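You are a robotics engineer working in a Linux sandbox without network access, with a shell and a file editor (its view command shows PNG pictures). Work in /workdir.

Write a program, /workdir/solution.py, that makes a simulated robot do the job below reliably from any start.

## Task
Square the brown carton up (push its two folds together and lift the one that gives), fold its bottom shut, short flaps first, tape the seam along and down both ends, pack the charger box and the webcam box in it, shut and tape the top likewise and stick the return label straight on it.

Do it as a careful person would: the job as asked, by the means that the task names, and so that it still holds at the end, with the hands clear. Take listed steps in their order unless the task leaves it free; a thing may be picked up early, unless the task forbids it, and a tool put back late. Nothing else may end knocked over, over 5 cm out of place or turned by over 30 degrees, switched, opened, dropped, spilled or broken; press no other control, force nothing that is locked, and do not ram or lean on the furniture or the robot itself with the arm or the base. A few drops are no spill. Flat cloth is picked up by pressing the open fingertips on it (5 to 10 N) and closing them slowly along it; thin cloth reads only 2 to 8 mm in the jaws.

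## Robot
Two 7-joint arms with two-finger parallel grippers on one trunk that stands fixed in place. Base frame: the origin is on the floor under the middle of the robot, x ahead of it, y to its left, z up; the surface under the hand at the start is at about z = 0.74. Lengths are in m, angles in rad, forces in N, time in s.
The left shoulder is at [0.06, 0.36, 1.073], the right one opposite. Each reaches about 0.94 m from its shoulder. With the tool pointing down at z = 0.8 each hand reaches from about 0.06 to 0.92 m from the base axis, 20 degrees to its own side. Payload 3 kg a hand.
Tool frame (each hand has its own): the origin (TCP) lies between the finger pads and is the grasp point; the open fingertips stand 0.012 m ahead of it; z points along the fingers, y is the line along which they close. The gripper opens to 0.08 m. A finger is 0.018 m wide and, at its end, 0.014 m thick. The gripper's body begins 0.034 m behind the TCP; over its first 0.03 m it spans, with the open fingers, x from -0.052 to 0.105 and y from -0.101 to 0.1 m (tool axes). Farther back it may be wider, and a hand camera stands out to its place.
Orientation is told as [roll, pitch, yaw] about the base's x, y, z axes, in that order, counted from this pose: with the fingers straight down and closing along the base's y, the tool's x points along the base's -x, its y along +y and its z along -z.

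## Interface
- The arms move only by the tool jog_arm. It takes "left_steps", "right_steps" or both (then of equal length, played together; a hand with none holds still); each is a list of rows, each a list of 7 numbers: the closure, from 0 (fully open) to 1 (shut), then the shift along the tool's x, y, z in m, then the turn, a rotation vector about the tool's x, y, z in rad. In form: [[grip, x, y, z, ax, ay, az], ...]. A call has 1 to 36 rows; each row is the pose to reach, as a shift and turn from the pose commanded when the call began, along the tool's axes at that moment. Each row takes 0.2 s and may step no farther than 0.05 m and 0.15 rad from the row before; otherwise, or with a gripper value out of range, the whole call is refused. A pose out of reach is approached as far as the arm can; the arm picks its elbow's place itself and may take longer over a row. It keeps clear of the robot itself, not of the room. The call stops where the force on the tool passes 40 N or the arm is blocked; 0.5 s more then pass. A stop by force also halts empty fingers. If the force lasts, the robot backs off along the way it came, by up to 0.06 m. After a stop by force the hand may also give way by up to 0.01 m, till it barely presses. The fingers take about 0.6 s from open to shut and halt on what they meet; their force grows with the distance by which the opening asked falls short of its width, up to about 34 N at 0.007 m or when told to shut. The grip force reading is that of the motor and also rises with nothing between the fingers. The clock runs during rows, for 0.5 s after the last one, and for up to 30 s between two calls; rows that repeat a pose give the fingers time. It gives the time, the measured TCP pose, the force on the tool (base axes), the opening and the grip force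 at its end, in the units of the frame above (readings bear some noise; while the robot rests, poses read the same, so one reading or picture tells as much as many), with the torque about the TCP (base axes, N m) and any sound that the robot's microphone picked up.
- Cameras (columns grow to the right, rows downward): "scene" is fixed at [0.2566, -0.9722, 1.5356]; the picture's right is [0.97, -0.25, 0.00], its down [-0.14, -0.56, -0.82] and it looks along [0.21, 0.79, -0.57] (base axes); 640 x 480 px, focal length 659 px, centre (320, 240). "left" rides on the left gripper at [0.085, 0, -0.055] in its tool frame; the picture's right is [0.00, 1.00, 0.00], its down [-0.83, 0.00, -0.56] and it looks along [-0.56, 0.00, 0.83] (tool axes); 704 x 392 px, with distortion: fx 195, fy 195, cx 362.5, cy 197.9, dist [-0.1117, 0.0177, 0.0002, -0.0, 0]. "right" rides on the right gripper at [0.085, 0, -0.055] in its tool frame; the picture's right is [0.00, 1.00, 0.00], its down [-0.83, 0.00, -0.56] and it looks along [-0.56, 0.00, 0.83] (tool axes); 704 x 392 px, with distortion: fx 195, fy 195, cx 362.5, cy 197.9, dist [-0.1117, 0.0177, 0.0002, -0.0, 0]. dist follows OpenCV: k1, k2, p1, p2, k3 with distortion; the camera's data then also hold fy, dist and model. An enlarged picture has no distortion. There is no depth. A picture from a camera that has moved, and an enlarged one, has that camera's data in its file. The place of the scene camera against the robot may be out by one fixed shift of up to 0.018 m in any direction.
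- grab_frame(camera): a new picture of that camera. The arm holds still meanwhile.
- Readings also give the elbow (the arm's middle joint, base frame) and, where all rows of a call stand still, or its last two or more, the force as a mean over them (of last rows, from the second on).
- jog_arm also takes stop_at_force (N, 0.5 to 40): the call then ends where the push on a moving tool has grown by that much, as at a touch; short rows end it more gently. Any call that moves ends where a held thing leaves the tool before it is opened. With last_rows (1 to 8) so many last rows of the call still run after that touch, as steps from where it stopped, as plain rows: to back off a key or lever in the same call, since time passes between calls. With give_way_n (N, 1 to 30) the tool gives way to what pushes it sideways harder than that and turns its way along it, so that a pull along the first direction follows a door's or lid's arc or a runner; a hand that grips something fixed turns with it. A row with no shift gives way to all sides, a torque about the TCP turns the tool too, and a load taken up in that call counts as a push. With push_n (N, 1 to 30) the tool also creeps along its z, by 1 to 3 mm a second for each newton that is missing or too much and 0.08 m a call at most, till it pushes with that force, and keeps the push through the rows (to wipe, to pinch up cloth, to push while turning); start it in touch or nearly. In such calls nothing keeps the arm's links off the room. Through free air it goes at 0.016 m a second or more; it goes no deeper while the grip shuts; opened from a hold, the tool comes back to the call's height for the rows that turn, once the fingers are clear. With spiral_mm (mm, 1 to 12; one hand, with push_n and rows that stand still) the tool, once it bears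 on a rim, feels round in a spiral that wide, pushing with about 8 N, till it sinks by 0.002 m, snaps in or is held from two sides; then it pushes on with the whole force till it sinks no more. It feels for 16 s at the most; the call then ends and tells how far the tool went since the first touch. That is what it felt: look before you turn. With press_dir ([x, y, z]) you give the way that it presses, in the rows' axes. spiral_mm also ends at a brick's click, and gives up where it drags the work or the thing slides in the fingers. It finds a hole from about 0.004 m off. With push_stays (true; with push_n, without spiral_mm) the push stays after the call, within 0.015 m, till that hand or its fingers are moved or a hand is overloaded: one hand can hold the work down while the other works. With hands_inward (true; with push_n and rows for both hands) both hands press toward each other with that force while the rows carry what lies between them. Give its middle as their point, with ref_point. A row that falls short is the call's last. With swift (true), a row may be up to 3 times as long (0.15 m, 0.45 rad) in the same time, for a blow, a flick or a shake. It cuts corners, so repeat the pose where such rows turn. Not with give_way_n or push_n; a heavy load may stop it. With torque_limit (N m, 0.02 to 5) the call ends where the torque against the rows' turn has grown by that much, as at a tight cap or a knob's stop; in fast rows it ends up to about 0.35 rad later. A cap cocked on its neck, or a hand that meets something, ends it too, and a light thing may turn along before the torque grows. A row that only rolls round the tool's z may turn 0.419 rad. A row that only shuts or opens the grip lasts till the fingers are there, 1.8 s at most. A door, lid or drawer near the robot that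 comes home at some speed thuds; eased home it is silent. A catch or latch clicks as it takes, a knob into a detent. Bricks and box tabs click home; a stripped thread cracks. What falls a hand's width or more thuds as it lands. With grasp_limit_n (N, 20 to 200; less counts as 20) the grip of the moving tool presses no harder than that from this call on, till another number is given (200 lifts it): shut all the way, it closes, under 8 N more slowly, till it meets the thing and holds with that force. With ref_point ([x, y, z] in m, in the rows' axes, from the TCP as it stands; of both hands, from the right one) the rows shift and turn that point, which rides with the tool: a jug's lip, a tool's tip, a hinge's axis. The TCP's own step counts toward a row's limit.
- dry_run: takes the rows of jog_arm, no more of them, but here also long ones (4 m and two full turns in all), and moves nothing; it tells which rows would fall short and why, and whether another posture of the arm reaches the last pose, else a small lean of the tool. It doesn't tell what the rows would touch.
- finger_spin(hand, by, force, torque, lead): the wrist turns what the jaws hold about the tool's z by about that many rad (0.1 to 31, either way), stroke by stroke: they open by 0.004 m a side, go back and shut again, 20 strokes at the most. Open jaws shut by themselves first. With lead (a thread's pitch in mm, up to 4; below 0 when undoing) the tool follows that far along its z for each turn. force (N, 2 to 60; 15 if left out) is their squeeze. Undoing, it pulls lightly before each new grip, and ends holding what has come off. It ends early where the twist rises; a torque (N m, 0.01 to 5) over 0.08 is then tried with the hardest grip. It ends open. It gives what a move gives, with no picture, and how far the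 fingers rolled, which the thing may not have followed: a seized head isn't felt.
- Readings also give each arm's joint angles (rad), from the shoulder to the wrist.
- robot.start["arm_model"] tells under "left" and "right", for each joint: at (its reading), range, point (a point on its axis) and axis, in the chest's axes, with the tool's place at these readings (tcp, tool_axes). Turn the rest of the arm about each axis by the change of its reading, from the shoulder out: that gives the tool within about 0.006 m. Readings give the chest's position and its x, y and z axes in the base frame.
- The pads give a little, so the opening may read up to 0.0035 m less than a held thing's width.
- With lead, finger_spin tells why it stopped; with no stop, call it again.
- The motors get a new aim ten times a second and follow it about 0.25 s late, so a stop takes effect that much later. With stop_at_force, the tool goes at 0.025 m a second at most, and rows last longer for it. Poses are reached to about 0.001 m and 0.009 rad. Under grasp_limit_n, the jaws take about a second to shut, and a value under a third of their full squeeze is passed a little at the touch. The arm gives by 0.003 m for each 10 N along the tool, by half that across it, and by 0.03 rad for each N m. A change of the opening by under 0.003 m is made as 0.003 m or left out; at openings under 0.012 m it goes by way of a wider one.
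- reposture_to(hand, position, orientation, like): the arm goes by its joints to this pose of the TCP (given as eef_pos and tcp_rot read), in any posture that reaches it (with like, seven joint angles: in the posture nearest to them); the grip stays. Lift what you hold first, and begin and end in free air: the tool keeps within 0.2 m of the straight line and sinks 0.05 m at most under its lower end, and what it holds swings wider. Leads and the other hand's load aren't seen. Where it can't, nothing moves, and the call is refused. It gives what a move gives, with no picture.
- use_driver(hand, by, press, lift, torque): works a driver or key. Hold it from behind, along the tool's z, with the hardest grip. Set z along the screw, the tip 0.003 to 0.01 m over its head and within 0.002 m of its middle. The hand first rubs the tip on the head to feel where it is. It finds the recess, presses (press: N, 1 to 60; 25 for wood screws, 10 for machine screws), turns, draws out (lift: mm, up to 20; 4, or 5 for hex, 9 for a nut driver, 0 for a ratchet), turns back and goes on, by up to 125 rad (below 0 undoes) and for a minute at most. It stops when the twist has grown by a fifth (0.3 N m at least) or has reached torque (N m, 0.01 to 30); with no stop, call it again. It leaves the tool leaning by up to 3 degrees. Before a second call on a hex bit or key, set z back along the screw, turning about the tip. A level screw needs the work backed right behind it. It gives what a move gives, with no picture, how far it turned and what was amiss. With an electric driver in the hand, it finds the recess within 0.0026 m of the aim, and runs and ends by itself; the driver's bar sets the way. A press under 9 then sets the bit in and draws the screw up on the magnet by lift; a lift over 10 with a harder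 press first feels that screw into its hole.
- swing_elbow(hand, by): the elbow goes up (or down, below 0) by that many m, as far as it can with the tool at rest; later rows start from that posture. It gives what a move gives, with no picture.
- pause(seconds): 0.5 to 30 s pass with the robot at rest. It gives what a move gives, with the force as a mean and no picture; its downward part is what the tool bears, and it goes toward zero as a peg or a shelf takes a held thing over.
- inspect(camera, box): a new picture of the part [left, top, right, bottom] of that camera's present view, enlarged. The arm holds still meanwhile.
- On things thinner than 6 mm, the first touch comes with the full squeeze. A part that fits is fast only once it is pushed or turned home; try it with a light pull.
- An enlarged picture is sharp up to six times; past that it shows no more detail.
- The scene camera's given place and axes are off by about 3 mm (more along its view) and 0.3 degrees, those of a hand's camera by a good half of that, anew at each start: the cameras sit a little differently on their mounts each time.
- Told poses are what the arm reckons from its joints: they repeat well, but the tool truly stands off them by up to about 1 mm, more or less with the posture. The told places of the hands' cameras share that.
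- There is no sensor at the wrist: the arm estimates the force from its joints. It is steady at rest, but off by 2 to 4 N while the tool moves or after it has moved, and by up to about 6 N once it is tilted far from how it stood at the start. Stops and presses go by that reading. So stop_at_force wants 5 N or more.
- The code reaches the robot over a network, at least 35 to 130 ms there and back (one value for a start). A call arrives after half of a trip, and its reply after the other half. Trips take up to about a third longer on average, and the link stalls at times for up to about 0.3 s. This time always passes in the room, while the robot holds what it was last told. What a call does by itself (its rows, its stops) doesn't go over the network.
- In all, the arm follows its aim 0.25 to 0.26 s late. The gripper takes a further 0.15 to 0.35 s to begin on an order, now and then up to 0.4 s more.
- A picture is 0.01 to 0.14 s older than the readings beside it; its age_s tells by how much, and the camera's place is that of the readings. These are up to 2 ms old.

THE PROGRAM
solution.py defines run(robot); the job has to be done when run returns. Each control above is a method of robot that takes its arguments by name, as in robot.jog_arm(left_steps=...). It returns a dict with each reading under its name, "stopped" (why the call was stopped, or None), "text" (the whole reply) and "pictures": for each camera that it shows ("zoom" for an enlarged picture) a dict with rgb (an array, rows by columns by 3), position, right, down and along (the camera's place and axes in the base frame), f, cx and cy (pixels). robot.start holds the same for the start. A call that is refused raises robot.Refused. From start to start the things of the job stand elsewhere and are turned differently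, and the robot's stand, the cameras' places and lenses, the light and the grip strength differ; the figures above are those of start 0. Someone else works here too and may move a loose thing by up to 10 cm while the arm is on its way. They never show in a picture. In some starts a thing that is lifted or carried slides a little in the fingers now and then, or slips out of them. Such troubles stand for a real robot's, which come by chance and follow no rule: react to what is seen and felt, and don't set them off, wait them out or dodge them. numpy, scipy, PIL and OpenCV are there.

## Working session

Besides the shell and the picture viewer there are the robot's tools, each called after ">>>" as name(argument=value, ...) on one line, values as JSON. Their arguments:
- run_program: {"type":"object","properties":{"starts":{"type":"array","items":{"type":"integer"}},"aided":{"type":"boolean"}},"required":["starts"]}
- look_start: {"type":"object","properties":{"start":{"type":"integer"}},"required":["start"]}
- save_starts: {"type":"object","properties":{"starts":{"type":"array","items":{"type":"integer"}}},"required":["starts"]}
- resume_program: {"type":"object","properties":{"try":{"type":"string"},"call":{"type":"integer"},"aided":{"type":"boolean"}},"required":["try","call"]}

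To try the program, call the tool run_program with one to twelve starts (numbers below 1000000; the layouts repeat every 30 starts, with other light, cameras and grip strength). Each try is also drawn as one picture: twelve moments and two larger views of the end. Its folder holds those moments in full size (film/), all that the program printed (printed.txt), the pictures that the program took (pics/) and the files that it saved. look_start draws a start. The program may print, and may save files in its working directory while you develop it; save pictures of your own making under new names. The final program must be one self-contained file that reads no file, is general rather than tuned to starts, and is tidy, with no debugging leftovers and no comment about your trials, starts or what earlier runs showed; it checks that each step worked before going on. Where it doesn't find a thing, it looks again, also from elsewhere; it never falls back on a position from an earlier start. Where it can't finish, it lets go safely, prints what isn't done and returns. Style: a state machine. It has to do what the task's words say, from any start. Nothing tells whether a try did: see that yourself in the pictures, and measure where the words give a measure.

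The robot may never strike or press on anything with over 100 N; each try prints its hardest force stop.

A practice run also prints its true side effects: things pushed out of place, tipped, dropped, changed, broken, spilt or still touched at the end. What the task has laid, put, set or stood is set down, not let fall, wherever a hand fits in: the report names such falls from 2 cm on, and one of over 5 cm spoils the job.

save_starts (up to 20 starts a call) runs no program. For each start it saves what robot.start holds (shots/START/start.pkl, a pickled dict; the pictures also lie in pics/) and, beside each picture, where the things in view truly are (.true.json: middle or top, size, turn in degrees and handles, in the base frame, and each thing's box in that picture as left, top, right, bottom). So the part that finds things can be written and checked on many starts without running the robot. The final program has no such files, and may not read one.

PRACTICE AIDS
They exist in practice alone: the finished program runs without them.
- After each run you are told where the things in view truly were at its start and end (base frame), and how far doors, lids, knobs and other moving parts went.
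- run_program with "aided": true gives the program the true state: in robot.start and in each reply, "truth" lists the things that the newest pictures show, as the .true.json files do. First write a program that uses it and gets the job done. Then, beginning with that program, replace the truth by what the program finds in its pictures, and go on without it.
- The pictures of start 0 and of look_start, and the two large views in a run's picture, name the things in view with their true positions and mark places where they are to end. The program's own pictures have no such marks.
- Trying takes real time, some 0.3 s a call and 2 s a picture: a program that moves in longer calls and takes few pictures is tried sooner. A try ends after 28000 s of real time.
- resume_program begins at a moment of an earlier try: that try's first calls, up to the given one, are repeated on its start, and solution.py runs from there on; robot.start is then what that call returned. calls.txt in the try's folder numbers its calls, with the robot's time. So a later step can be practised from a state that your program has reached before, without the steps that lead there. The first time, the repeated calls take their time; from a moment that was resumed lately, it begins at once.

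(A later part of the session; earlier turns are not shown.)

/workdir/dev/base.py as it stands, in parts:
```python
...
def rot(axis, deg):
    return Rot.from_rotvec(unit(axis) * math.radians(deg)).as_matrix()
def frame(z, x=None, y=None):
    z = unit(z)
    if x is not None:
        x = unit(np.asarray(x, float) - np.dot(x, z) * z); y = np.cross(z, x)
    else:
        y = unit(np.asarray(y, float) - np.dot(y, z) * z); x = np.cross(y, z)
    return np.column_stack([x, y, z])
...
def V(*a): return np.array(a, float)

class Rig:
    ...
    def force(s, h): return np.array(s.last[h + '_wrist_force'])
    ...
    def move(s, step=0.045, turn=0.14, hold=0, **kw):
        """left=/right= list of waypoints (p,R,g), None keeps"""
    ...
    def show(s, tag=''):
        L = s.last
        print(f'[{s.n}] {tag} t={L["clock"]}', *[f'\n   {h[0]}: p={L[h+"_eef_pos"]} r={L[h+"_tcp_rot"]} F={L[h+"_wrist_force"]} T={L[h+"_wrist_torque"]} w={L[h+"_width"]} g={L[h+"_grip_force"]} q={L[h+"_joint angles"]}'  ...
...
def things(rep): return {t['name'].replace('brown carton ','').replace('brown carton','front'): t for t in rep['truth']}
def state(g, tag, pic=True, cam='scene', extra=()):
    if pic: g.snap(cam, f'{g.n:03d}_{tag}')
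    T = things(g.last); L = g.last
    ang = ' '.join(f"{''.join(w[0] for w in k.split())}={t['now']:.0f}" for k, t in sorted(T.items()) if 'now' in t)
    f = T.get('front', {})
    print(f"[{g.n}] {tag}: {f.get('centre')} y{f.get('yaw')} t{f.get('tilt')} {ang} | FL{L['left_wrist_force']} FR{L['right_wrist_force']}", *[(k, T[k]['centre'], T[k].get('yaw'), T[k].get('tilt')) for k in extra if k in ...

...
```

```bash
cd /workdir; ls; ls dev runs; cat dev/base.py dev/sq.py dev/e4.py
```

```text
dev
pics
runs
shots
solution.py
start0
tmp
dev:
base.py
e1.py
e2.py
e3.py
e3b.py
e4.py
k1.py
kin.py
mont.py
sq.py

runs:
003_start16
004_start16
005_start16
006_start16
007_start16
008_start16
009_start16
010_start16
011_start16
012_start16
import math
import numpy as np
import cv2
from scipy.spatial.transform import Rotation as Rot, Slerp

DOWN = np.diag([-1.0, 1.0, -1.0])
def unit(v):
    v = np.asarray(v, float); return v / np.linalg.norm(v)
def rot(axis, deg):
    return Rot.from_rotvec(unit(axis) * math.radians(deg)).as_matrix()
def frame(z, x=None, y=None):
    z = unit(z)
    if x is not None:
        x = unit(np.asarray(x, float) - np.dot(x, z) * z); y = np.cross(z, x)
    else:
        y = unit(np.asarray(y, float) - np.dot(y, z) * z); x = np.cross(y, z)
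    return np.column_stack([x, y, z])
X, Y, Z = np.eye(3)
def V(*a): return np.array(a, float)

class Rig:
    def __init__(s, robot):
        s.r = robot; s.last = robot.start; s.cmd = {}; s.grip = {}
        s.n = 0
        for h in ('left', 'right'):
            s.cmd[h] = s.pose(h); s.grip[h] = float(np.clip(1 - s.last[h + '_width'] / 0.08, 0, 1)) if s.last[h + '_grip_force'] < 12 else 1.0
    def pose(s, h):
        return np.array(s.last[h + '_eef_pos']), Rot.from_euler('xyz', s.last[h + '_tcp_rot']).as_matrix() @ DOWN
    def force(s, h): return np.array(s.last[h + '_wrist_force'])
    def take(s, rep):
        s.last = {**s.last, **rep}; s.n += 1; return rep
    def rows(s, h, pts):
        p0, R0 = s.cmd[h]
        return [[float(g)] + list(map(float, R0.T @ (p - p0))) + list(map(float, Rot.from_matrix(R0.T @ R).as_rotvec())) for p, R, g in pts]
    def play(s, tracks, **kw):
        n = len(next(iter(tracks.values()))); i = 0; rep = None
        while i < n:
            m = min(36, n - i)
            # keep turns under pi in a call
            for h, t in tracks.items():
                for k in range(m):
                    if Rot.from_matrix(s.cmd[h][1].T @ t[i + k][1]).magnitude() > 2.8: m = max(k, 1); break
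            rep = s.take(s.r.jog_arm(**{h + '_steps': s.rows(h, t[i:i + m]) for h, t in tracks.items()}, **kw))
            for h, t in tracks.items():
                p, R, g = t[i + m - 1]; s.cmd[h] = (p, R); s.grip[h] = g
                pm, Rm = s.pose(h)
                if rep['stopped'] or np.linalg.norm(pm - p) > 0.015 or 'push_n' in kw or 'give_way_n' in kw: s.cmd[h] = (pm, Rm)
            if rep['stopped']:
                print('STOPPED', s.n, rep['stopped']); break
            i += m
        return rep
    def move(s, step=0.045, turn=0.14, hold=0, **kw):
        """left=/right= list of waypoints (p,R,g), None keeps"""
        ways = {h: kw.pop(h) for h in ('left', 'right') if h in kw}
        ways = {h: ([w] if isinstance(w, tuple) else w) for h, w in ways.items()}
        cur = {h: (*s.cmd[h], s.grip[h]) for h in ways}; tr = {h: [] for h in ways}
        for k in range(max(len(w) for w in ways.values())):
            nxt = {}; n = 1
            for h, w in ways.items():
                t = tuple(w[min(k, len(w) - 1)]) + (None,) * 3
                nxt[h] = tuple(cur[h][j] if t[j] is None else t[j] for j in range(3))
                n = max(n, math.ceil(np.linalg.norm(nxt[h][0] - cur[h][0]) / step - 1e-6), math.ceil(Rot.from_matrix(cur[h][1].T @ nxt[h][1]).magnitude() / turn - 1e-6))
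            for h in ways:
                (p0, R0, g0), (p1, R1, g1) = cur[h], nxt[h]
                rv = Rot.from_matrix(R0.T @ R1).as_rotvec()
                for j in range(1, n + 1):
                    tr[h].append((p0 + (np.array(p1) - p0) * j / n, R0 @ Rot.from_rotvec(rv * j / n).as_matrix(), g1))
            cur = {h: (np.array(v[0], float), v[1], v[2]) for h, v in nxt.items()}
        for h in tr: tr[h] += [tr[h][-1]] * hold
        return s.play(tr, **kw)
    def show(s, tag=''):
        L = s.last
        print(f'[{s.n}] {tag} t={L["clock"]}', *[f'\n   {h[0]}: p={L[h+"_eef_pos"]} r={L[h+"_tcp_rot"]} F={L[h+"_wrist_force"]} T={L[h+"_wrist_torque"]} w={L[h+"_width"]} g={L[h+"_grip_force"]} q={L[h+"_joint angles"]}' for h in ('left', 'right')])
    def snap(s, cam, name=None, box=None):
        rep = s.take(s.r.grab_frame(camera=cam) if box is None else s.r.inspect(camera=cam, box=list(box)))
        pic = rep['pictures'][cam if box is None else 'zoom']
        if name: cv2.imwrite(name + '.png', pic['rgb'][:, :, ::-1])
        return pic
def truth(rep):
    t = rep.get('truth')
    return t
def things(rep): return {t['name'].replace('brown carton ','').replace('brown carton','front'): t for t in rep['truth']}
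def state(g, tag, pic=True, cam='scene', extra=()):
    if pic: g.snap(cam, f'{g.n:03d}_{tag}')
    T = things(g.last); L = g.last
    ang = ' '.join(f"{''.join(w[0] for w in k.split())}={t['now']:.0f}" for k, t in sorted(T.items()) if 'now' in t)
    f = T.get('front', {})
    print(f"[{g.n}] {tag}: {f.get('centre')} y{f.get('yaw')} t{f.get('tilt')} {ang} | FL{L['left_wrist_force']} FR{L['right_wrist_force']}", *[(k, T[k]['centre'], T[k].get('yaw'), T[k].get('tilt')) for k in extra if k in T])

def project(pic, P):
    d = np.asarray(P, float) - np.array(pic['position']); z = d @ np.array(pic['along'])
    a, b = d @ np.array(pic['right']) / z, d @ np.array(pic['down']) / z
    if 'dist' in pic:
        k1, k2 = pic['dist'][:2]; r2 = a * a + b * b; m = 1 + k1 * r2 + k2 * r2 * r2; a, b = a * m, b * m
    return np.stack([pic['cx'] + pic['f'] * a, pic['cy'] + pic.get('fy', pic['f']) * b], -1)
def zoom_at(g, cam, P, size, name):
    """enlarged picture around P, size in m"""
    if cam == 'scene':
        if not hasattr(g, 'scene'): g.scene = g.r.start['pictures'].get('scene') or g.snap('scene')
        pic = g.scene; W, H = 640, 480
    else:
        p, R = g.pose(cam); W, H = 704, 392
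        pic = dict(position=p + R @ V(0.085, 0, -0.055), right=R[:, 1], down=R @ V(-0.827, 0, -0.562), along=R @ V(-0.562, 0, 0.827), f=195, cx=362.5, cy=197.9, dist=[-0.1117, 0.0177])
    u, v = project(pic, P); w = min(W / 2 - 1, pic['f'] * size / 2 / np.linalg.norm(P - np.array(pic['position']))); h = w * H / W
    u = np.clip(u, w, W - w); v = np.clip(v, h, H - h)
    return g.snap(cam, f'{g.n:03d}_{name}', [int(u - w), int(v - h), int(u + w), int(v + h)])
def sounds(g): return {k: v for k, v in g.last.items() if 'sound' in k or 'hear' in k or 'micro' in k}
TZ=0.74; TH=0.0035
def tip(p,R): return p-0.012*R[:,2]
def sind(d): return math.sin(math.radians(d))
def cosd(d): return math.cos(math.radians(d))
def ang(g):
    T=things(g.last); w=T.get('left wall') or T.get('right wall'); f=T['front']
    return f"{w['now']:.0f}/t{f['tilt']}/{f['centre'][1]:.3f}/{g.force('right')[1]:.0f},{g.force('right')[2]:.0f}"
def shift(th):
    return max(TH*sind(th),0.023-0.0445*cosd(th)/sind(th)+TH/sind(th),0.043-0.0605*cosd(th)/sind(th)+TH/sind(th))
def stage1(g,F,a):
    R=frame(-Z,x=a); A=F+0.11*a; A[2]=TZ; C=A-0.37*a
    g.move(left=(A+0.02*a+0.16*Z,R,0.6), right=(C-0.02*a+0.16*Z,R,0.6))
    g.move(left=[(A+0.014*a+0.034*Z,),(A+0.014*a+0.014*Z,)], right=[(C-0.014*a+0.034*Z,),(C-0.014*a+0.014*Z,)])
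    g.move(right=(g.cmd['right'][0]+0.008*a,),left=(g.cmd['left'][0]-0.008*a,),step=0.004)
    for k in range(1,14):
        g.move(right=(g.cmd['right'][0]+0.001*a,),left=(g.cmd['left'][0]-0.001*a,))
        if -g.force('right')@a>24: break
    p=g.cmd['right'][0]; pl=g.cmd['left'][0]
    def at(th):
        rel=0.004*np.clip((th-6)/20,0,1)
        return dict(right=(p+a*(0.15*(1-cosd(th))-TH*sind(th)-shift(th)-rel)+Z*(0.15*sind(th)-0.005+TH*(1-cosd(th))-0.012*np.clip((th-50)/35,0,1)),),left=(pl+rel*a,))
    for ths in ((4,6,9,12),(16,20,25,30),(35,40,45,50),(55,60),(65,70),(75,80),(85,88)):
        ws=[at(t) for t in ths]
        g.move(right=[w['right'] for w in ws],left=[w['left'] for w in ws],step=0.007); print(ths[-1],ang(g),end='; ')
    ws=[at(t) for t in range(80,35,-10)]
    g.move(right=[w['right'] for w in ws],left=[w['left'] for w in ws],step=0.012); print('back',ang(g))
    g.move(right=[(g.cmd['right'][0]-0.015*a,),(g.cmd['right'][0]-0.015*a+0.09*Z,)],step=0.02); print('free',ang(g))
    return g.cmd['left'][0]-0.009*a
def vblock(Bp,a,th,gap=0.04):
    lam=min(50,90-th/2); s2=gap*sind(lam)/sind(th); s1=gap*cosd(lam)+s2*cosd(th)
    Cin=Bp+0.15*(-cosd(th)*a+sind(th)*Z)
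    Co=Cin+TH*Z-a*TH/math.tan(math.radians(th/2))
    z=sind(lam)*a-cosd(lam)*Z; y=cosd(lam)*a+sind(lam)*Z
    R=frame(z,y=y)
    return tip(Co+s1*a-gap/2*y,R),R
def stage2(g,face,a,th0,top=127):
    Bof=lambda th: np.r_[(face-(shift(min(th,88))+0.22)*a)[:2],TZ+TH]
    T=things(g.last); B0=V(*T['front']['centre'])-0.11*a; B0[2]=TZ+TH
    p,R=vblock(B0,a,th0)
    g.move(right=[(p-0.06*R[:,2]+0.04*Z,R,0.5),(p-0.05*R[:,2],)]); state(g,'v0')
    g.move(right=(p,),step=0.01); print('v',ang(g),end='; ')
    for th in (60,70,80,88):
        g.move(right=vblock(Bof(th),a,th),step=0.007); print(th,ang(g),end='; ')
    p,R=vblock(Bof(88),a,88)
    g.move(right=(p-0.003*Z,),step=0.002); state(g,'v88')
    g.move(left=[(g.cmd['left'][0]+0.008*a+0.01*Z,),(g.cmd['left'][0]+0.01*a+0.06*Z,),(g.cmd['left'][0]+0.09*a+0.22*Z,)]); print('leftoff',ang(g))
    for th in (95,100,105,110,115,120,top):
        p,R=vblock(Bof(th),a,th); g.move(right=(p-0.003*Z,R),step=0.007); print(th,ang(g),end='; ')
    state(g,'vtop')
    for th in (115,105,95,85):
        p,R=vblock(Bof(th),a,th); g.move(right=(p+0.002*Z,R),step=0.01); print(th,ang(g),end='; ')
    g.move(right=(p-0.06*R[:,2],),step=0.02); state(g,'done')
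def run(robot):
    g=Rig(robot)
    T=things(robot.start); F=V(*T['front']['centre']); a=-rot(Z,T['front']['yaw'])@X
    face=stage1(g,F,a)
    stage2(g,face,a,things(g.last)['left wall']['now'])
    g.show()
```

View /workdir/start0/pics/000_scene.png

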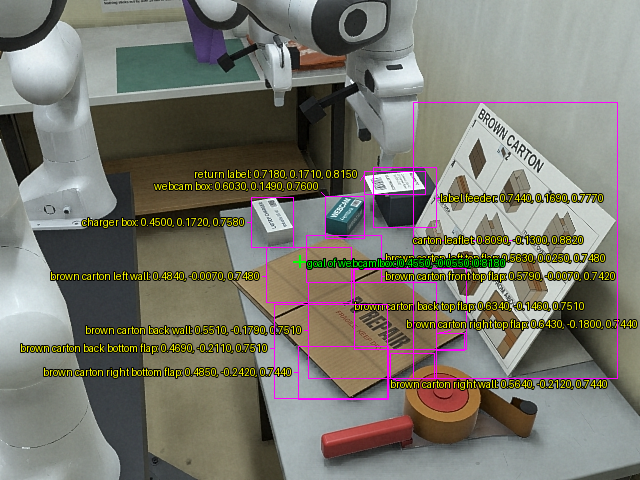

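```bash
cd /workdir; python3 -c "
import json
for t in json.load(open('shots/16/pics/000_scene.true.json')) if True else []:
    print(t)
" | cut -c1-400; ls runs/003_start16 runs/003_start16/pics runs/004_start16 tmp | head -100; cat dev/e3.py; cat dev/kin.py
```

```text
time_s
things
runs/003_start16:
calls.txt
film
film.png
gun_top.png
gun_top2.png
gun_top2z.png
label.png
labelz.png
leaf_full.png
leaf_zoom.png
pics
printed.txt
solution.py

runs/003_start16/pics:
000_left.json
000_left.png
000_right.json
000_right.png
000_scene.json
000_scene.png
002_right.json
002_right.png
003_zoom.json
003_zoom.png
005_right.json
005_right.png
008_right.json
008_right.png
009_zoom.json
009_zoom.png
011_left.json
011_left.png
012_zoom.json
012_zoom.png

runs/004_start16:
calls.txt
film
film.png
gun1.png
gun1z.png
gun2.png
gun2z.png
gun3.png
gun3z.png
l1.png
l2.png
l3.png
leaf_full.png
leaf_full2.png
leaf_full3.png
pics
printed.txt
solution.py

tmp:
a.png
b.png
m0.png
m12.png
m24.png
s0.png
tab.py
def gunpose(roller,t,beta,ug=0.04,flip=False,dl=0):
    b=math.radians(beta); u=-(math.cos(b)*Z+math.sin(b)*t); tz=np.cross(t,Z); w=-tz; v=np.cross(w,u)
    p=roller-(0.233-ug)*u+0.034*v
    return p,frame(tz*math.cos(math.radians(dl))+u*math.sin(math.radians(dl)),x=u if flip else -u)
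def run(robot):
    g = Rig(robot)
    def st(tag,pic=False):
        if pic: g.snap('scene',f'{g.n:03d}_{tag}')
        T=things(g.last); p,R=g.pose('right'); s=f'[{g.n}] {tag} w={g.last["right_width"]} g={g.last["right_grip_force"]} F={g.last["right_wrist_force"]} T={g.last["right_wrist_torque"]}'
        if 'red tape gun' in T:
            t=T['red tape gun']; s+=f" c={np.round(R.T@(t['centre']-p),3)} h={np.round(R.T@(t['handles'][0]-p),3)}"
        print(s,[ (k,v) for k,v in T.items() if 'tape' in k and 'gun' not in k], [l for l in g.last['text'].split('\n') if 'sound' in l or 'hear' in l])
    R=rot(Z,2)@DOWN; p=V(0.411,-0.446,0.769)+0.04*rot(Z,2)@X
    g.move(right=[(p+0.15*Z,R,0.3),(p+0.05*Z,)])
    g.snap('right','pre')
    g.move(right=(p,),step=0.02); st('down')
    g.move(right=(None,None,1.0)); st('grip')
    g.move(right=(p+0.04*Z,),step=0.01); st('lift',True)
    g.snap('right','held')
    g.move(right=(p+0.25*Z,)); st('lift2')
    t=rot(Z,150)@Y; c=V(0.47,-0.14,0.753+0.0125)
    g.move(right=gunpose(c+0.12*Z,t,0),turn=0.1); st('upright',True); g.show()
    g.move(left=[(V(0.42,0.03,0.9),DOWN,1.0),(V(0.42,0.03,0.78),)])
    g.move(left=(V(0.42,0.03,0.75),),stop_at_force=12)
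    g.move(right=gunpose(c+0.015*Z,t,20),turn=0.1); st('over',True)
    for k in range(10):
        g.move(right=gunpose(c+(0.006-0.002*k)*Z,t,20),hold=1); st(f'press{k}')
        if g.force('right')[2]>6: break
    c=c+(0.006-0.002*k)*Z
    for k in range(1,6):
        g.move(right=gunpose(c+0.02*k*t,t,20),step=0.005); st(f'pull{k}',k==5)
    g.show()
import pickle, numpy as np, math
from base import *
ST=pickle.load(open('/workdir/shots/16/start.pkl','rb'))
CH=np.array([0,0,1.073])
class Arm:
    def __init__(s,h):
        m=ST['arm_model'][h]; s.h=h
        s.at=np.array(m['at']); s.rng=np.array(m['range']); s.P=np.array(m['point'])+CH; s.A=np.array([unit(a) for a in m['axis']])
        s.tcp=np.array(m['tcp'])+CH; U,_,Vt=np.linalg.svd(np.array(m['tool_axes']).T); s.R=U@Vt
        s.K=[np.array([[0,-a[2],a[1]],[a[2],0,-a[0]],[-a[1],a[0],0]]) for a in s.A]
    def fk(s,q):
        R=np.eye(3); t=np.zeros(3); P=[];A=[]
        for i in range(7):
            P.append(R@s.P[i]+t); A.append(R@s.A[i]); d=q[i]-s.at[i]; K=s.K[i]
            Ri=np.eye(3)+math.sin(d)*K+(1-math.cos(d))*K@K
            t=t+R@(s.P[i]-Ri@s.P[i]); R=R@Ri
        return R@s.tcp+t,R@s.R,np.array(P),np.array(A)
    def ik(s,p,R,q,it=60,marg=0.05,center=0.0):
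        q=np.array(q,float); lo=s.rng[:,0]+marg; hi=s.rng[:,1]-marg; mid=(lo+hi)/2
        for k in range(it):
            pp,RR,P,A=s.fk(q); e=np.r_[p-pp,0.3*Rot.from_matrix(R@RR.T).as_rotvec()]
            if np.linalg.norm(e)<2e-4 and (center==0 or k>8): return q,True
            J=np.vstack([np.cross(A,pp-P).T,0.3*A.T]); free=np.ones(7)
            for _ in range(3):
                Jf=J*free; Ji=Jf.T@np.linalg.inv(Jf@Jf.T+1e-4*np.eye(6)); dq=Ji@e
                if center and k<8: dq+=(np.eye(7)-Ji@Jf)@(-center*free*((q-mid)/(hi-mid))**5)
                bad=((q<=lo)&(dq<0))|((q>=hi)&(dq>0))
                if not (bad&(free>0)).any(): break
                free[bad]=0
            dq*=min(1,0.3/max(1e-9,np.abs(dq).max())); q=np.clip(q+dq,lo,hi)
        return q,False
    def margin(s,q): return float(np.min(np.minimum(q-s.rng[:,0],s.rng[:,1]-q)))
    def track(s,poses,q,center=0.05):
        Q=[]
        for p,R in poses:
            q2,ok=s.ik(p,R,q,center=center)
            if not ok or (Q and np.abs(q2-q).max()>0.9): return None
            q=q2; Q.append(q)
        return np.array(Q)
    def search(s,poses,n=30,seed=0):
        rs=np.random.RandomState(seed); out=[]
        for k in range(n):
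            q,ok=s.ik(*poses[0],rs.uniform(s.rng[:,0],s.rng[:,1])*0.8+0.2*s.rng.mean(1))
            if not ok: continue
            for _ in range(4): q,ok=s.ik(*poses[0],q,center=0.3)
            Q=s.track(poses,q)
            if Q is not None:
                el=np.array([s.fk(x)[2][3] for x in Q])
                out.append((min(s.margin(x) for x in Q),Q,el))
        return sorted(out,key=lambda t:-t[0])
def dense(ws,step=0.03,turn=0.15):
    out=[ws[0]]
    for (p0,R0),(p1,R1) in zip(ws,ws[1:]):
        rv=Rot.from_matrix(R0.T@R1).as_rotvec(); n=max(1,int(np.ceil(max(np.linalg.norm(p1-p0)/step,np.linalg.norm(rv)/turn))))
        out+=[(p0+(p1-p0)*j/n,R0@Rot.from_rotvec(rv*j/n).as_matrix()) for j in range(1,n+1)]
    return out
np.set_printoptions(precision=2,suppress=True,linewidth=150)
def rv(a,t): return Rot.from_rotvec(np.asarray(t)[...,None]*a).as_matrix()
def sp1(a,u,v):
    u=u-(u@a)[...,None]*a; v=v-(v@a)[...,None]*a
    return np.arctan2(np.cross(u,v)@a,(u*v).sum(-1))
def sp2(a1,a2,u,v,sg):
    # R(a1,t1) R(a2,t2) u = v
    c=a1@a2; al=(c*(u@a2)-v@a1)/(c*c-1); be=(c*(v@a1)-u@a2)/(c*c-1); n=np.cross(a1,a2)
    with np.errstate(invalid='ignore'): ga=sg*np.sqrt(((u*u).sum(-1)-al**2-be**2-2*al*be*c)/(n@n))
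    z=al[...,None]*a1+be[...,None]*a2+ga[...,None]*n
    return sp1(a1,z,v),sp1(a2,u,z)
def mv(R,x): return np.einsum('...ij,...j->...i',R,x)
def allik(s,p,R,n=240):
    q7=np.linspace(*s.rng[6],n); A=s.A; ps=s.P[0]; pw=s.P[4]
    Rg=R@s.R.T; tg=p-Rg@s.tcp; R7=rv(A[6],-(q7-s.at[6])); t7=s.P[6]-mv(R7,s.P[6])
    Rr=Rg@R7; tr=mv(Rg,t7)+tg; W=mv(Rr,pw)+tr; d=np.linalg.norm(W-ps,axis=1)
    u=pw-s.P[3]; v=ps-s.P[3]; a=A[3]; up=u-(u@a)*a; vp=v-(v@a)*a; t0=sp1(a,u,v)
    with np.errstate(invalid='ignore'): ac=np.arccos((up@up+vp@vp-(d*d-((u-v)@a)**2))/(2*np.linalg.norm(up)*np.linalg.norm(vp)))
    out=[];Wo=[];Eo=[]
    for s4 in (1,-1):
        t4=t0+s4*ac; ok=np.isfinite(t4); t4=np.nan_to_num(t4); R4=rv(a,t4)
        y=mv(R4.transpose(0,2,1),ps-s.P[3])+s.P[3]-pw; x=mv(Rr.transpose(0,2,1),ps-tr)-pw
        for s5 in (1,-1):
            t5,t6=sp2(A[4],A[5],x,y,s5); ok2=ok&np.isfinite(t5); t5=np.nan_to_num(t5); t6=np.nan_to_num(t6)
            R123=Rr@(R4@rv(A[4],t5)@rv(A[5],t6)).transpose(0,2,1)
            for s1 in (1,-1):
                t1,t2=sp2(A[0],A[1],np.tile(A[2],(n,1)),mv(R123,A[2]),s1); ok3=ok2&np.isfinite(t1); t1=np.nan_to_num(t1); t2=np.nan_to_num(t2)
                R3=(rv(A[0],t1)@rv(A[1],t2)).transpose(0,2,1)@R123; t3=sp1(A[2],np.tile(A[3],(n,1)),mv(R3,A[3]))
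                q=np.column_stack([t1,t2,t3,t4,t5,t6,q7-s.at[6]])+s.at
                mid=s.rng.mean(1); q=(q-mid+np.pi)%(2*np.pi)-np.pi+mid
                k=ok3&np.all((q>s.rng[:,0])&(q<s.rng[:,1]),1)
                out.append(q[k]); Wo.append(W[k]); Eo.append((mv(R123,s.P[3]-ps)+ps)[k])
    return np.vstack(out),np.vstack(Wo),np.vstack(Eo)
def score(s,q,W,E):
    m=np.minimum(q-s.rng[:,0],s.rng[:,1]-q).min(1)
    base=np.linalg.norm((W-s.P[0])[:,:2],axis=1)
    m=np.minimum(m,np.where(W[:,2]<1.17,(base-0.15)*10,9)); m=np.minimum(m,(W[:,2]-0.83)*10); m=np.minimum(m,(E[:,2]-0.9)*10)
    side=1 if s.h=='left' else -1
    return np.minimum(m,(E[:,1]*side-0.08)*5)
def best_path(s,poses,jump=0.45,q0=None):
    prev=None;H=[]
    for i,(p,R) in enumerate(poses):
        q,W,E=allik(s,p,R)
        if len(q)==0: return -9,i,None
        m=score(s,q,W,E)
        if prev is None:
            val=m if q0 is None else np.where(np.abs(q-q0).max(1)<jump,m,-9); bk=None
        else:
            D=np.abs(q[:,None]-prev[0][None]).max(2); C=np.where(D<jump,prev[1][None]-1e-3*D,-9); bk=C.argmax(1); val=np.minimum(m,C.max(1))
        if val.max()<-8: return -9,i,None
        prev=(q,val); H.append((q,E,bk))
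    j=val.argmax(); sc=val[j]; Q=[];EE=[]
    for q,E,bk in H[::-1]:
        Q.append(q[j]);EE.append(E[j])
        if bk is not None: j=bk[j]
    return sc,np.array(Q[::-1]),np.array(EE[::-1])
```

View /workdir/runs/004_start16/leaf_full2.png

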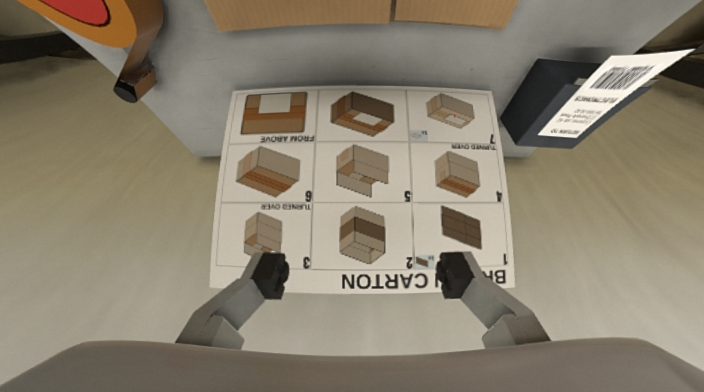

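```bash
cd /workdir; python3 -c "
import json
for t in json.load(open('shots/16/pics/000_scene.true.json'))['things']:
    print(t)
" | cut -c1-500; cat runs/012_start16/printed.txt | cut -c1-600
```

```text
{'name': 'brown carton', 'centre': [0.47, -0.055, 0.742], 'size': [0.22, 0.101, 0.004], 'yaw': -90.0, 'tilt': 0, 'foot_top_z': [0.74, 0.743]}
{'name': 'charger box', 'centre': [0.385, 0.165, 0.758], 'size': [0.125, 0.054, 0.036], 'yaw': -86.0, 'tilt': 0, 'foot_top_z': [0.74, 0.776], 'box': [220, 215, 272, 271]}
{'name': 'brown carton inside', 'top': [0.425, -0.055, 0.818], 'size': [0.208, 0.138], 'yaw': -90.0}
{'name': 'webcam box', 'centre': [0.491, 0.202, 0.76], 'size': [0.095, 0.05, 0.04], 'yaw': 108.0, 'tilt': 0, 'foot_top_z': [0.74, 0.78], 'box': [265, 197, 314, 241]}
{'name': 'return label', 'centre': [0.65, 0.185, 0.815], 'size': [0.076, 0.114, 0.0], 'yaw': -90.0, 'tilt': 0, 'foot_top_z': [0.814, 0.816], 'box': [330, 168, 397, 197]}
{'name': 'carton leaflet', 'centre': [0.759, -0.13, 0.882], 'size': [0.42, 0.155, 0.283], 'yaw': -90.0, 'tilt': 0, 'foot_top_z': [0.74, 1.023], 'box': [401, 99, 640, 386]}
{'name': 'brown carton back top flap', 'centre': [0.559, -0.205, 0.751], 'handles': [[0.589, -0.205, 0.751]], 'moves': 'turns', 'axis': [0.0, 1.0, 0.0], 'pivot': [0.521, -0.205, 0.751], 'now': 0.0, 'shut_open': [90.0, 0.0], 'box': [376, 295, 499, 407]}
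{'name': 'brown carton front top flap', 'centre': [0.559, -0.055, 0.742], 'handles': [[0.589, -0.055, 0.742]], 'moves': 'turns', 'axis': [0.0, -1.0, 0.0], 'pivot': [0.521, -0.055, 0.742], 'now': 0.0, 'shut_open': [90.0, 0.0], 'box': [371, 252, 411, 308]}
{'name': 'brown carton back wall', 'centre': [0.47, -0.205, 0.751], 'moves': 'turns', 'axis': [-1.0, 0.0, 0.0], 'pivot': [0.47, -0.315, 0.749], 'now': 178.0, 'shut_open': [90.0, 0.0], 'box': [319, 307, 457, 439]}
{'name': 'brown carton left top flap', 'centre': [0.555, -0.02, 0.748], 'handles': [[0.585, -0.02, 0.748]], 'moves': 'turns', 'axis': [0.0, 1.0, -0.03], 'pivot': [0.517, -0.02, 0.748], 'now': 0.0, 'shut_open': [90.0, 0.0], 'box': [334, 250, 411, 308]}
{'name': 'label feeder', 'centre': [0.676, 0.185, 0.777], 'size': [0.12, 0.118, 0.075], 'yaw': -90.0, 'tilt': 0, 'foot_top_z': [0.74, 0.815], 'box': [338, 162, 413, 228]}
{'name': 'brown carton right top flap', 'centre': [0.555, -0.24, 0.744], 'handles': [[0.585, -0.24, 0.744]], 'moves': 'turns', 'axis': [0.0, -1.0, 0.03], 'pivot': [0.517, -0.24, 0.744], 'now': -0.0, 'shut_open': [90.0, 0.0], 'box': [456, 390, 496, 409]}
{'name': 'brown carton left wall', 'centre': [0.47, -0.02, 0.748], 'moves': 'turns', 'axis': [-1.0, 0.0, 0.0], 'pivot': [0.47, -0.095, 0.749], 'now': 2.0, 'shut_open': [90.0, 0.0], 'box': [285, 260, 373, 326]}
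{'name': 'brown carton right wall', 'centre': [0.47, -0.24, 0.744], 'moves': 'turns', 'axis': [-1.0, 0.0, 0.0], 'pivot': [0.47, -0.165, 0.743], 'now': 2.0, 'shut_open': [90.0, 0.0], 'box': [393, 412, 454, 439]}
{'name': 'brown carton back bottom flap', 'centre': [0.381, -0.205, 0.751], 'handles': [[0.351, -0.24, 0.751]], 'moves': 'turns', 'axis': [0.0, -1.0, 0.0], 'pivot': [0.419, -0.205, 0.751], 'now': 0.0, 'shut_open': [90.0, 0.0], 'box': [275, 328, 390, 459]}
{'name': 'brown carton front bottom flap', 'centre': [0.381, -0.055, 0.742], 'handles': [[0.351, -0.019, 0.742]], 'moves': 'turns', 'axis': [0.0, 1.0, 0.0], 'pivot': [0.419, -0.055, 0.742], 'now': 0.0, 'shut_open': [90.0, 0.0], 'box': [244, 288, 318, 378]}
12 12/t0/-0.054/-17,2; 30 31/t0/-0.055/-12,5; 50 51/t0/-0.058/-11,5; 60 58/t0/-0.062/-13,2; 70 64/t0/-0.066/-15,2; 80 71/t0/-0.068/-22,8; STOPPED 17 stopped in row 3 (left hand): the force on the tool passed its limit at 43 N (the readings are from after the stop); the commanded pose is now the measured one
88 72/t0/-0.067/-6,2; back 48/t0/-0.063/-2,3
free 24/t0/-0.063/0,1
[21] v0: [0.471, -0.062, 0.742] y-90.0 t0 bbf=0 btf=0 bw=160 fbf=0 ftf=0 lbf=0 ltf=0 lw=20 rbf=-0 rw=20 | FL[3.6, 2.5, 2.9] FR[1.1, 1.0, -1.8]
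v 7/t0/-0.062/2,-3; 60 8/t0/-0.062/2,-3; 70 8/t0/-0.062/1,-3; 80 8/t0/-0.062/1,-3; 88 8/t0/-0.062/0,-2; [28] v88: [0.47, -0.062, 0.742] y-90.0 t0 bbf=0 btf=0 bw=172 fbf=0 ftf=0 lbf=0 ltf=0 lw=8 rbf=-0 rtf=-0 rw=8 | FL[3.5, 2.3, 2.7] FR[-0.3, 2.3, -2.3]
leftoff 8/t0/-0.062/2,-3
95 8/t0/-0.062/2,-2; 100 8/t0/-0.062/2,-3; 105 8/t0/-0.062/2,-2; 110 8/t0/-0.062/2,-2; 115 8/t0/-0.062/2,-2; 120 8/t0/-0.062/2,-1; 127 8/t0/-0.062/3,0; [37] vtop: [0.47, -0.062, 0.742] y-90.0 t0 bbf=0 btf=0 bw=172 fbf=0 ftf=0 lbf=0 ltf=0 lw=8 rbf=-0 rtf=-0 rw=8 | FL[1.6, 0.6, -2.0] FR[0.4, 3.1, 0.4]
115 8/t0/-0.062/2,-2; 105 8/t0/-0.062/3,-2; 95 8/t0/-0.062/1,-1; 85 8/t0/-0.062/1,-4; [43] done: [0.47, -0.062, 0.742] y-90.0 t0 bbf=0 btf=0 bw=172 fbf=0 lbf=0 ltf=0 lw=8 rbf=-0 rtf=-0 rw=8 | FL[1.7, -1.1, -2.6] FR[1.2, 2.4, -3.9]
[43]  t=54.7 
   l: p=[0.4693, 0.1416, 0.9741] r=[0.003, -0.07, -1.562] F=[1.7, -1.1, -2.6] T=[0.27, 0.35, -0.12] w=0.0324 g=0.1 q=[0.141, -0.131, 0.337, 2.498, 0.152, 0.738, -1.197] 
   r: p=[0.47, -0.264, 0.9302] r=[0.833, -0.002, 0.002] F=[1.2, 2.4, -3.9] T=[0.23, 0.1, 0.07] w=0.0398 g=0.2 q=[0.487, -0.045, -0.522, 2.594, 1.063, 0.976, -0.841]
```

View /workdir/runs/012_start16/film.png

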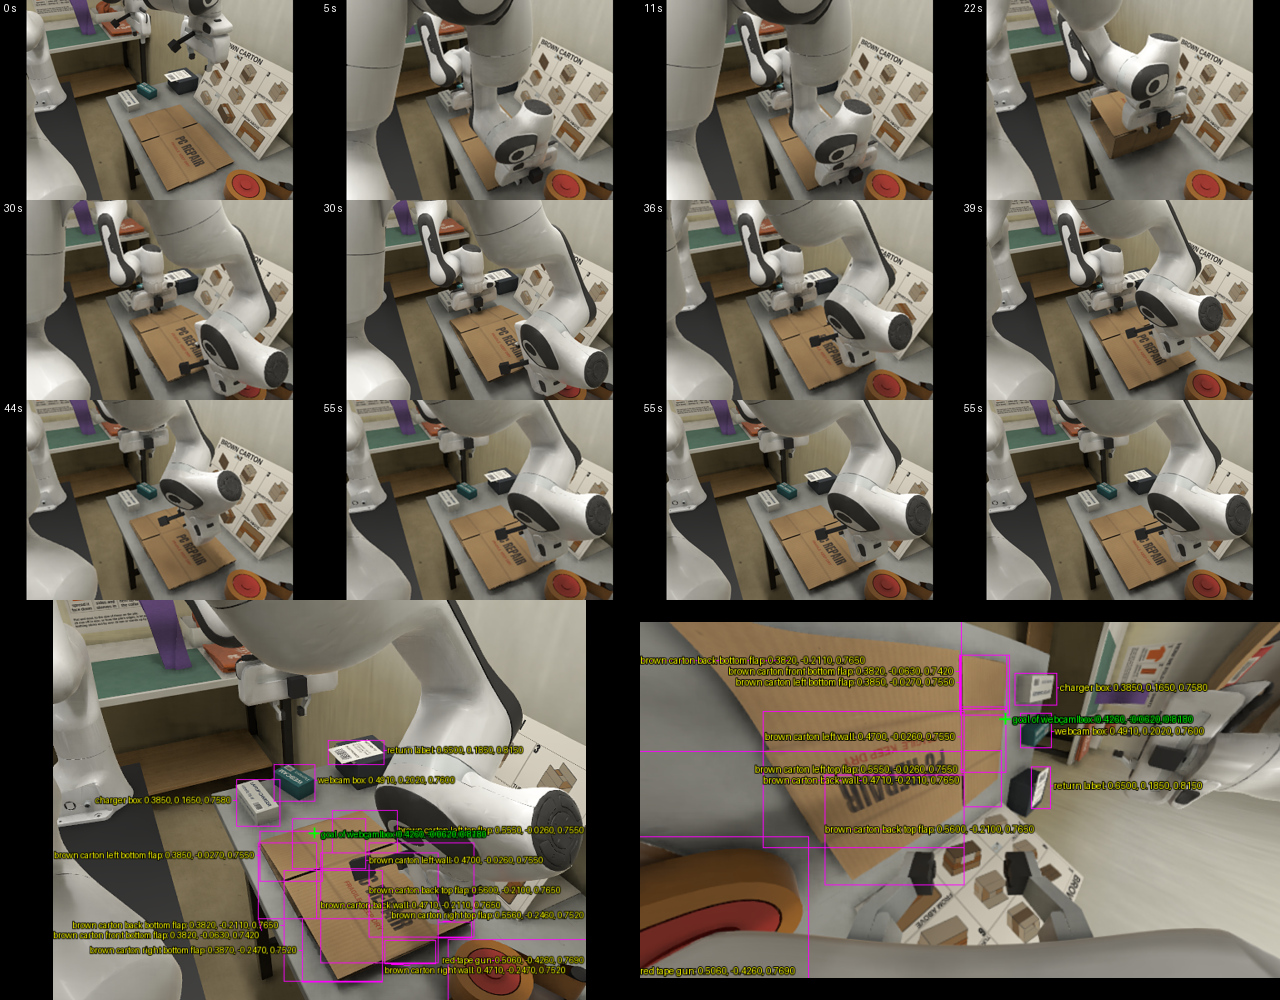

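```bash
cd /workdir; cat > dev/sq.py <<'EOF'
TZ=0.74; TH=0.0035
def tip(p,R): return p-0.012*R[:,2]
def sind(d): return math.sin(math.radians(d))
def cosd(d): return math.cos(math.radians(d))
def theta(g):
    T=things(g.last); w=T.get('left wall') or T.get('right wall'); return w['now']
def ang(g):
    T=things(g.last); f=T['front']
    return f"{theta(g):.0f}/t{f['tilt']}/{f['centre'][1]:.3f}/{g.force('right')[1]:.0f},{g.force('right')[2]:.0f}"
def stage1(g,F,a):
    R=frame(-Z,x=a); A=F+0.11*a; A[2]=TZ; C=A-0.37*a
    g.move(left=(A+0.02*a+0.16*Z,R,0.6), right=(C-0.02*a+0.16*Z,R,0.6))
    g.move(left=[(A+0.014*a+0.034*Z,),(A+0.014*a+0.014*Z,)], right=[(C-0.014*a+0.034*Z,),(C-0.014*a+0.014*Z,)])
    g.move(right=(g.cmd['right'][0]+0.008*a,),left=(g.cmd['left'][0]-0.008*a,),step=0.004)
    for k in range(1,14):
        g.move(right=(g.cmd['right'][0]+0.001*a,),left=(g.cmd['left'][0]-0.001*a,))
        if -g.force('right')@a>24: break
    p=g.cmd['right'][0]; pl=g.cmd['left'][0]
    def at(th):
        rel=0.004*np.clip((th-6)/20,0,1)
        return dict(right=(p+a*(0.15*(1-cosd(th))-2*TH*sind(th)-rel)+Z*(0.15*sind(th)-0.005+TH*(1-cosd(th))),),left=(pl+rel*a,))
    for ths in ((4,6,9,12),(16,20,25,30),(35,40,45,50),(55,60)):
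        ws=[at(t) for t in ths]
        g.move(right=[w['right'] for w in ws],left=[w['left'] for w in ws],step=0.007); print(ths[-1],ang(g),end='; ')
    ws=[at(t) for t in range(50,15,-10)]
    g.move(right=[w['right'] for w in ws],left=[w['left'] for w in ws],step=0.012); print('back',ang(g))
    g.move(right=[(g.cmd['right'][0]-0.015*a,),(g.cmd['right'][0]-0.015*a+0.09*Z,)],step=0.02); print('free',ang(g))
def vblock(Bp,a,th,lam=18,gap=0.05,clear=0.0):
    z=sind(lam)*a-cosd(lam)*Z; y=cosd(lam)*a+sind(lam)*Z; R=frame(z,y=y)
    Cin=Bp+0.15*(-cosd(th)*a+sind(th)*Z); n=-sind(th)*a-cosd(th)*Z
    L=Cin+(TH+clear-gap*sind(lam))*Z
    if th>=90-lam: s=(TH-(L-Cin)@n)/(-a@n)
    else: s=max(((L-c)@y)/cosd(lam) for c in (Cin+TH*n,Cin+TH*Z))
    L=L-s*a
    return tip(L+gap/2*y,R),R,1-gap/0.08
def stage2(g,a,top):
    T=things(g.last); B=V(*T['front']['centre'])-0.11*a; B[2]=TZ+TH; th0=theta(g)
    if th0<75:
        R=frame(-Z,x=a); A=B+0.22*a; A[2]=TZ
        if g.cmd['left'][0][2]>0.8:
            g.move(left=[(A+0.03*a+0.1*Z,R,0.6),(A+0.03*a+0.014*Z,)])
        g.move(left=(A+0.011*a+0.014*Z,R,0.6),step=0.01)
    p,R,gr=vblock(B,a,th0,clear=0.004)
    g.move(right=[(p-0.012*a+0.06*Z,R,gr),(p-0.012*a,)]); 
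    g.move(right=(p,),step=0.01); print('v',ang(g),end='; ')
    for th in range(int(th0)+6,58,8):
        g.move(right=vblock(B,a,th,clear=0.004),step=0.007); print(th,ang(g),end='; ')
    t1=max(th0,64)
    g.move(right=vblock(B,a,t1,clear=0.002),step=0.007); print(t1,ang(g),end='; ')
    g.move(right=vblock(B,a,t1,clear=-0.005),step=0.002); state(g,'press')
    if th0<75:
        g.move(left=[(g.cmd['left'][0]+0.008*a+0.003*Z,)],step=0.002); print('leftoff',ang(g))
        g.move(left=[(g.cmd['left'][0]+0.01*a+0.06*Z,),(g.cmd['left'][0]+0.09*a+0.22*Z,)]); print('leftoff',ang(g))
    for th in range(int(t1)+6,top+1,10):
        g.move(right=[vblock(B,a,t,clear=-0.005) for t in (th-5,th)],step=0.007); print(th,ang(g),end='; ')
    state(g,'vtop')
    for th in range(top-10,top-65,-10):
        g.move(right=vblock(B,a,th,clear=-0.002 if th>80 else 0.003),step=0.007); print(th,ang(g),end='; ')
    g.move(right=(g.cmd['right'][0]-0.03*a+0.04*Z,),step=0.02); state(g,'done')
EOF
cat > dev/e4.py <<'EOF'
def run(robot):
    g=Rig(robot)
    T=things(robot.start); F=V(*T['front']['centre']); a=-rot(Z,T['front']['yaw'])@X
    stage1(g,F,a)
    stage2(g,a,130)
    g.show()
EOF
cat dev/base.py dev/sq.py dev/e4.py > solution.py
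```

```text
(no output)
```

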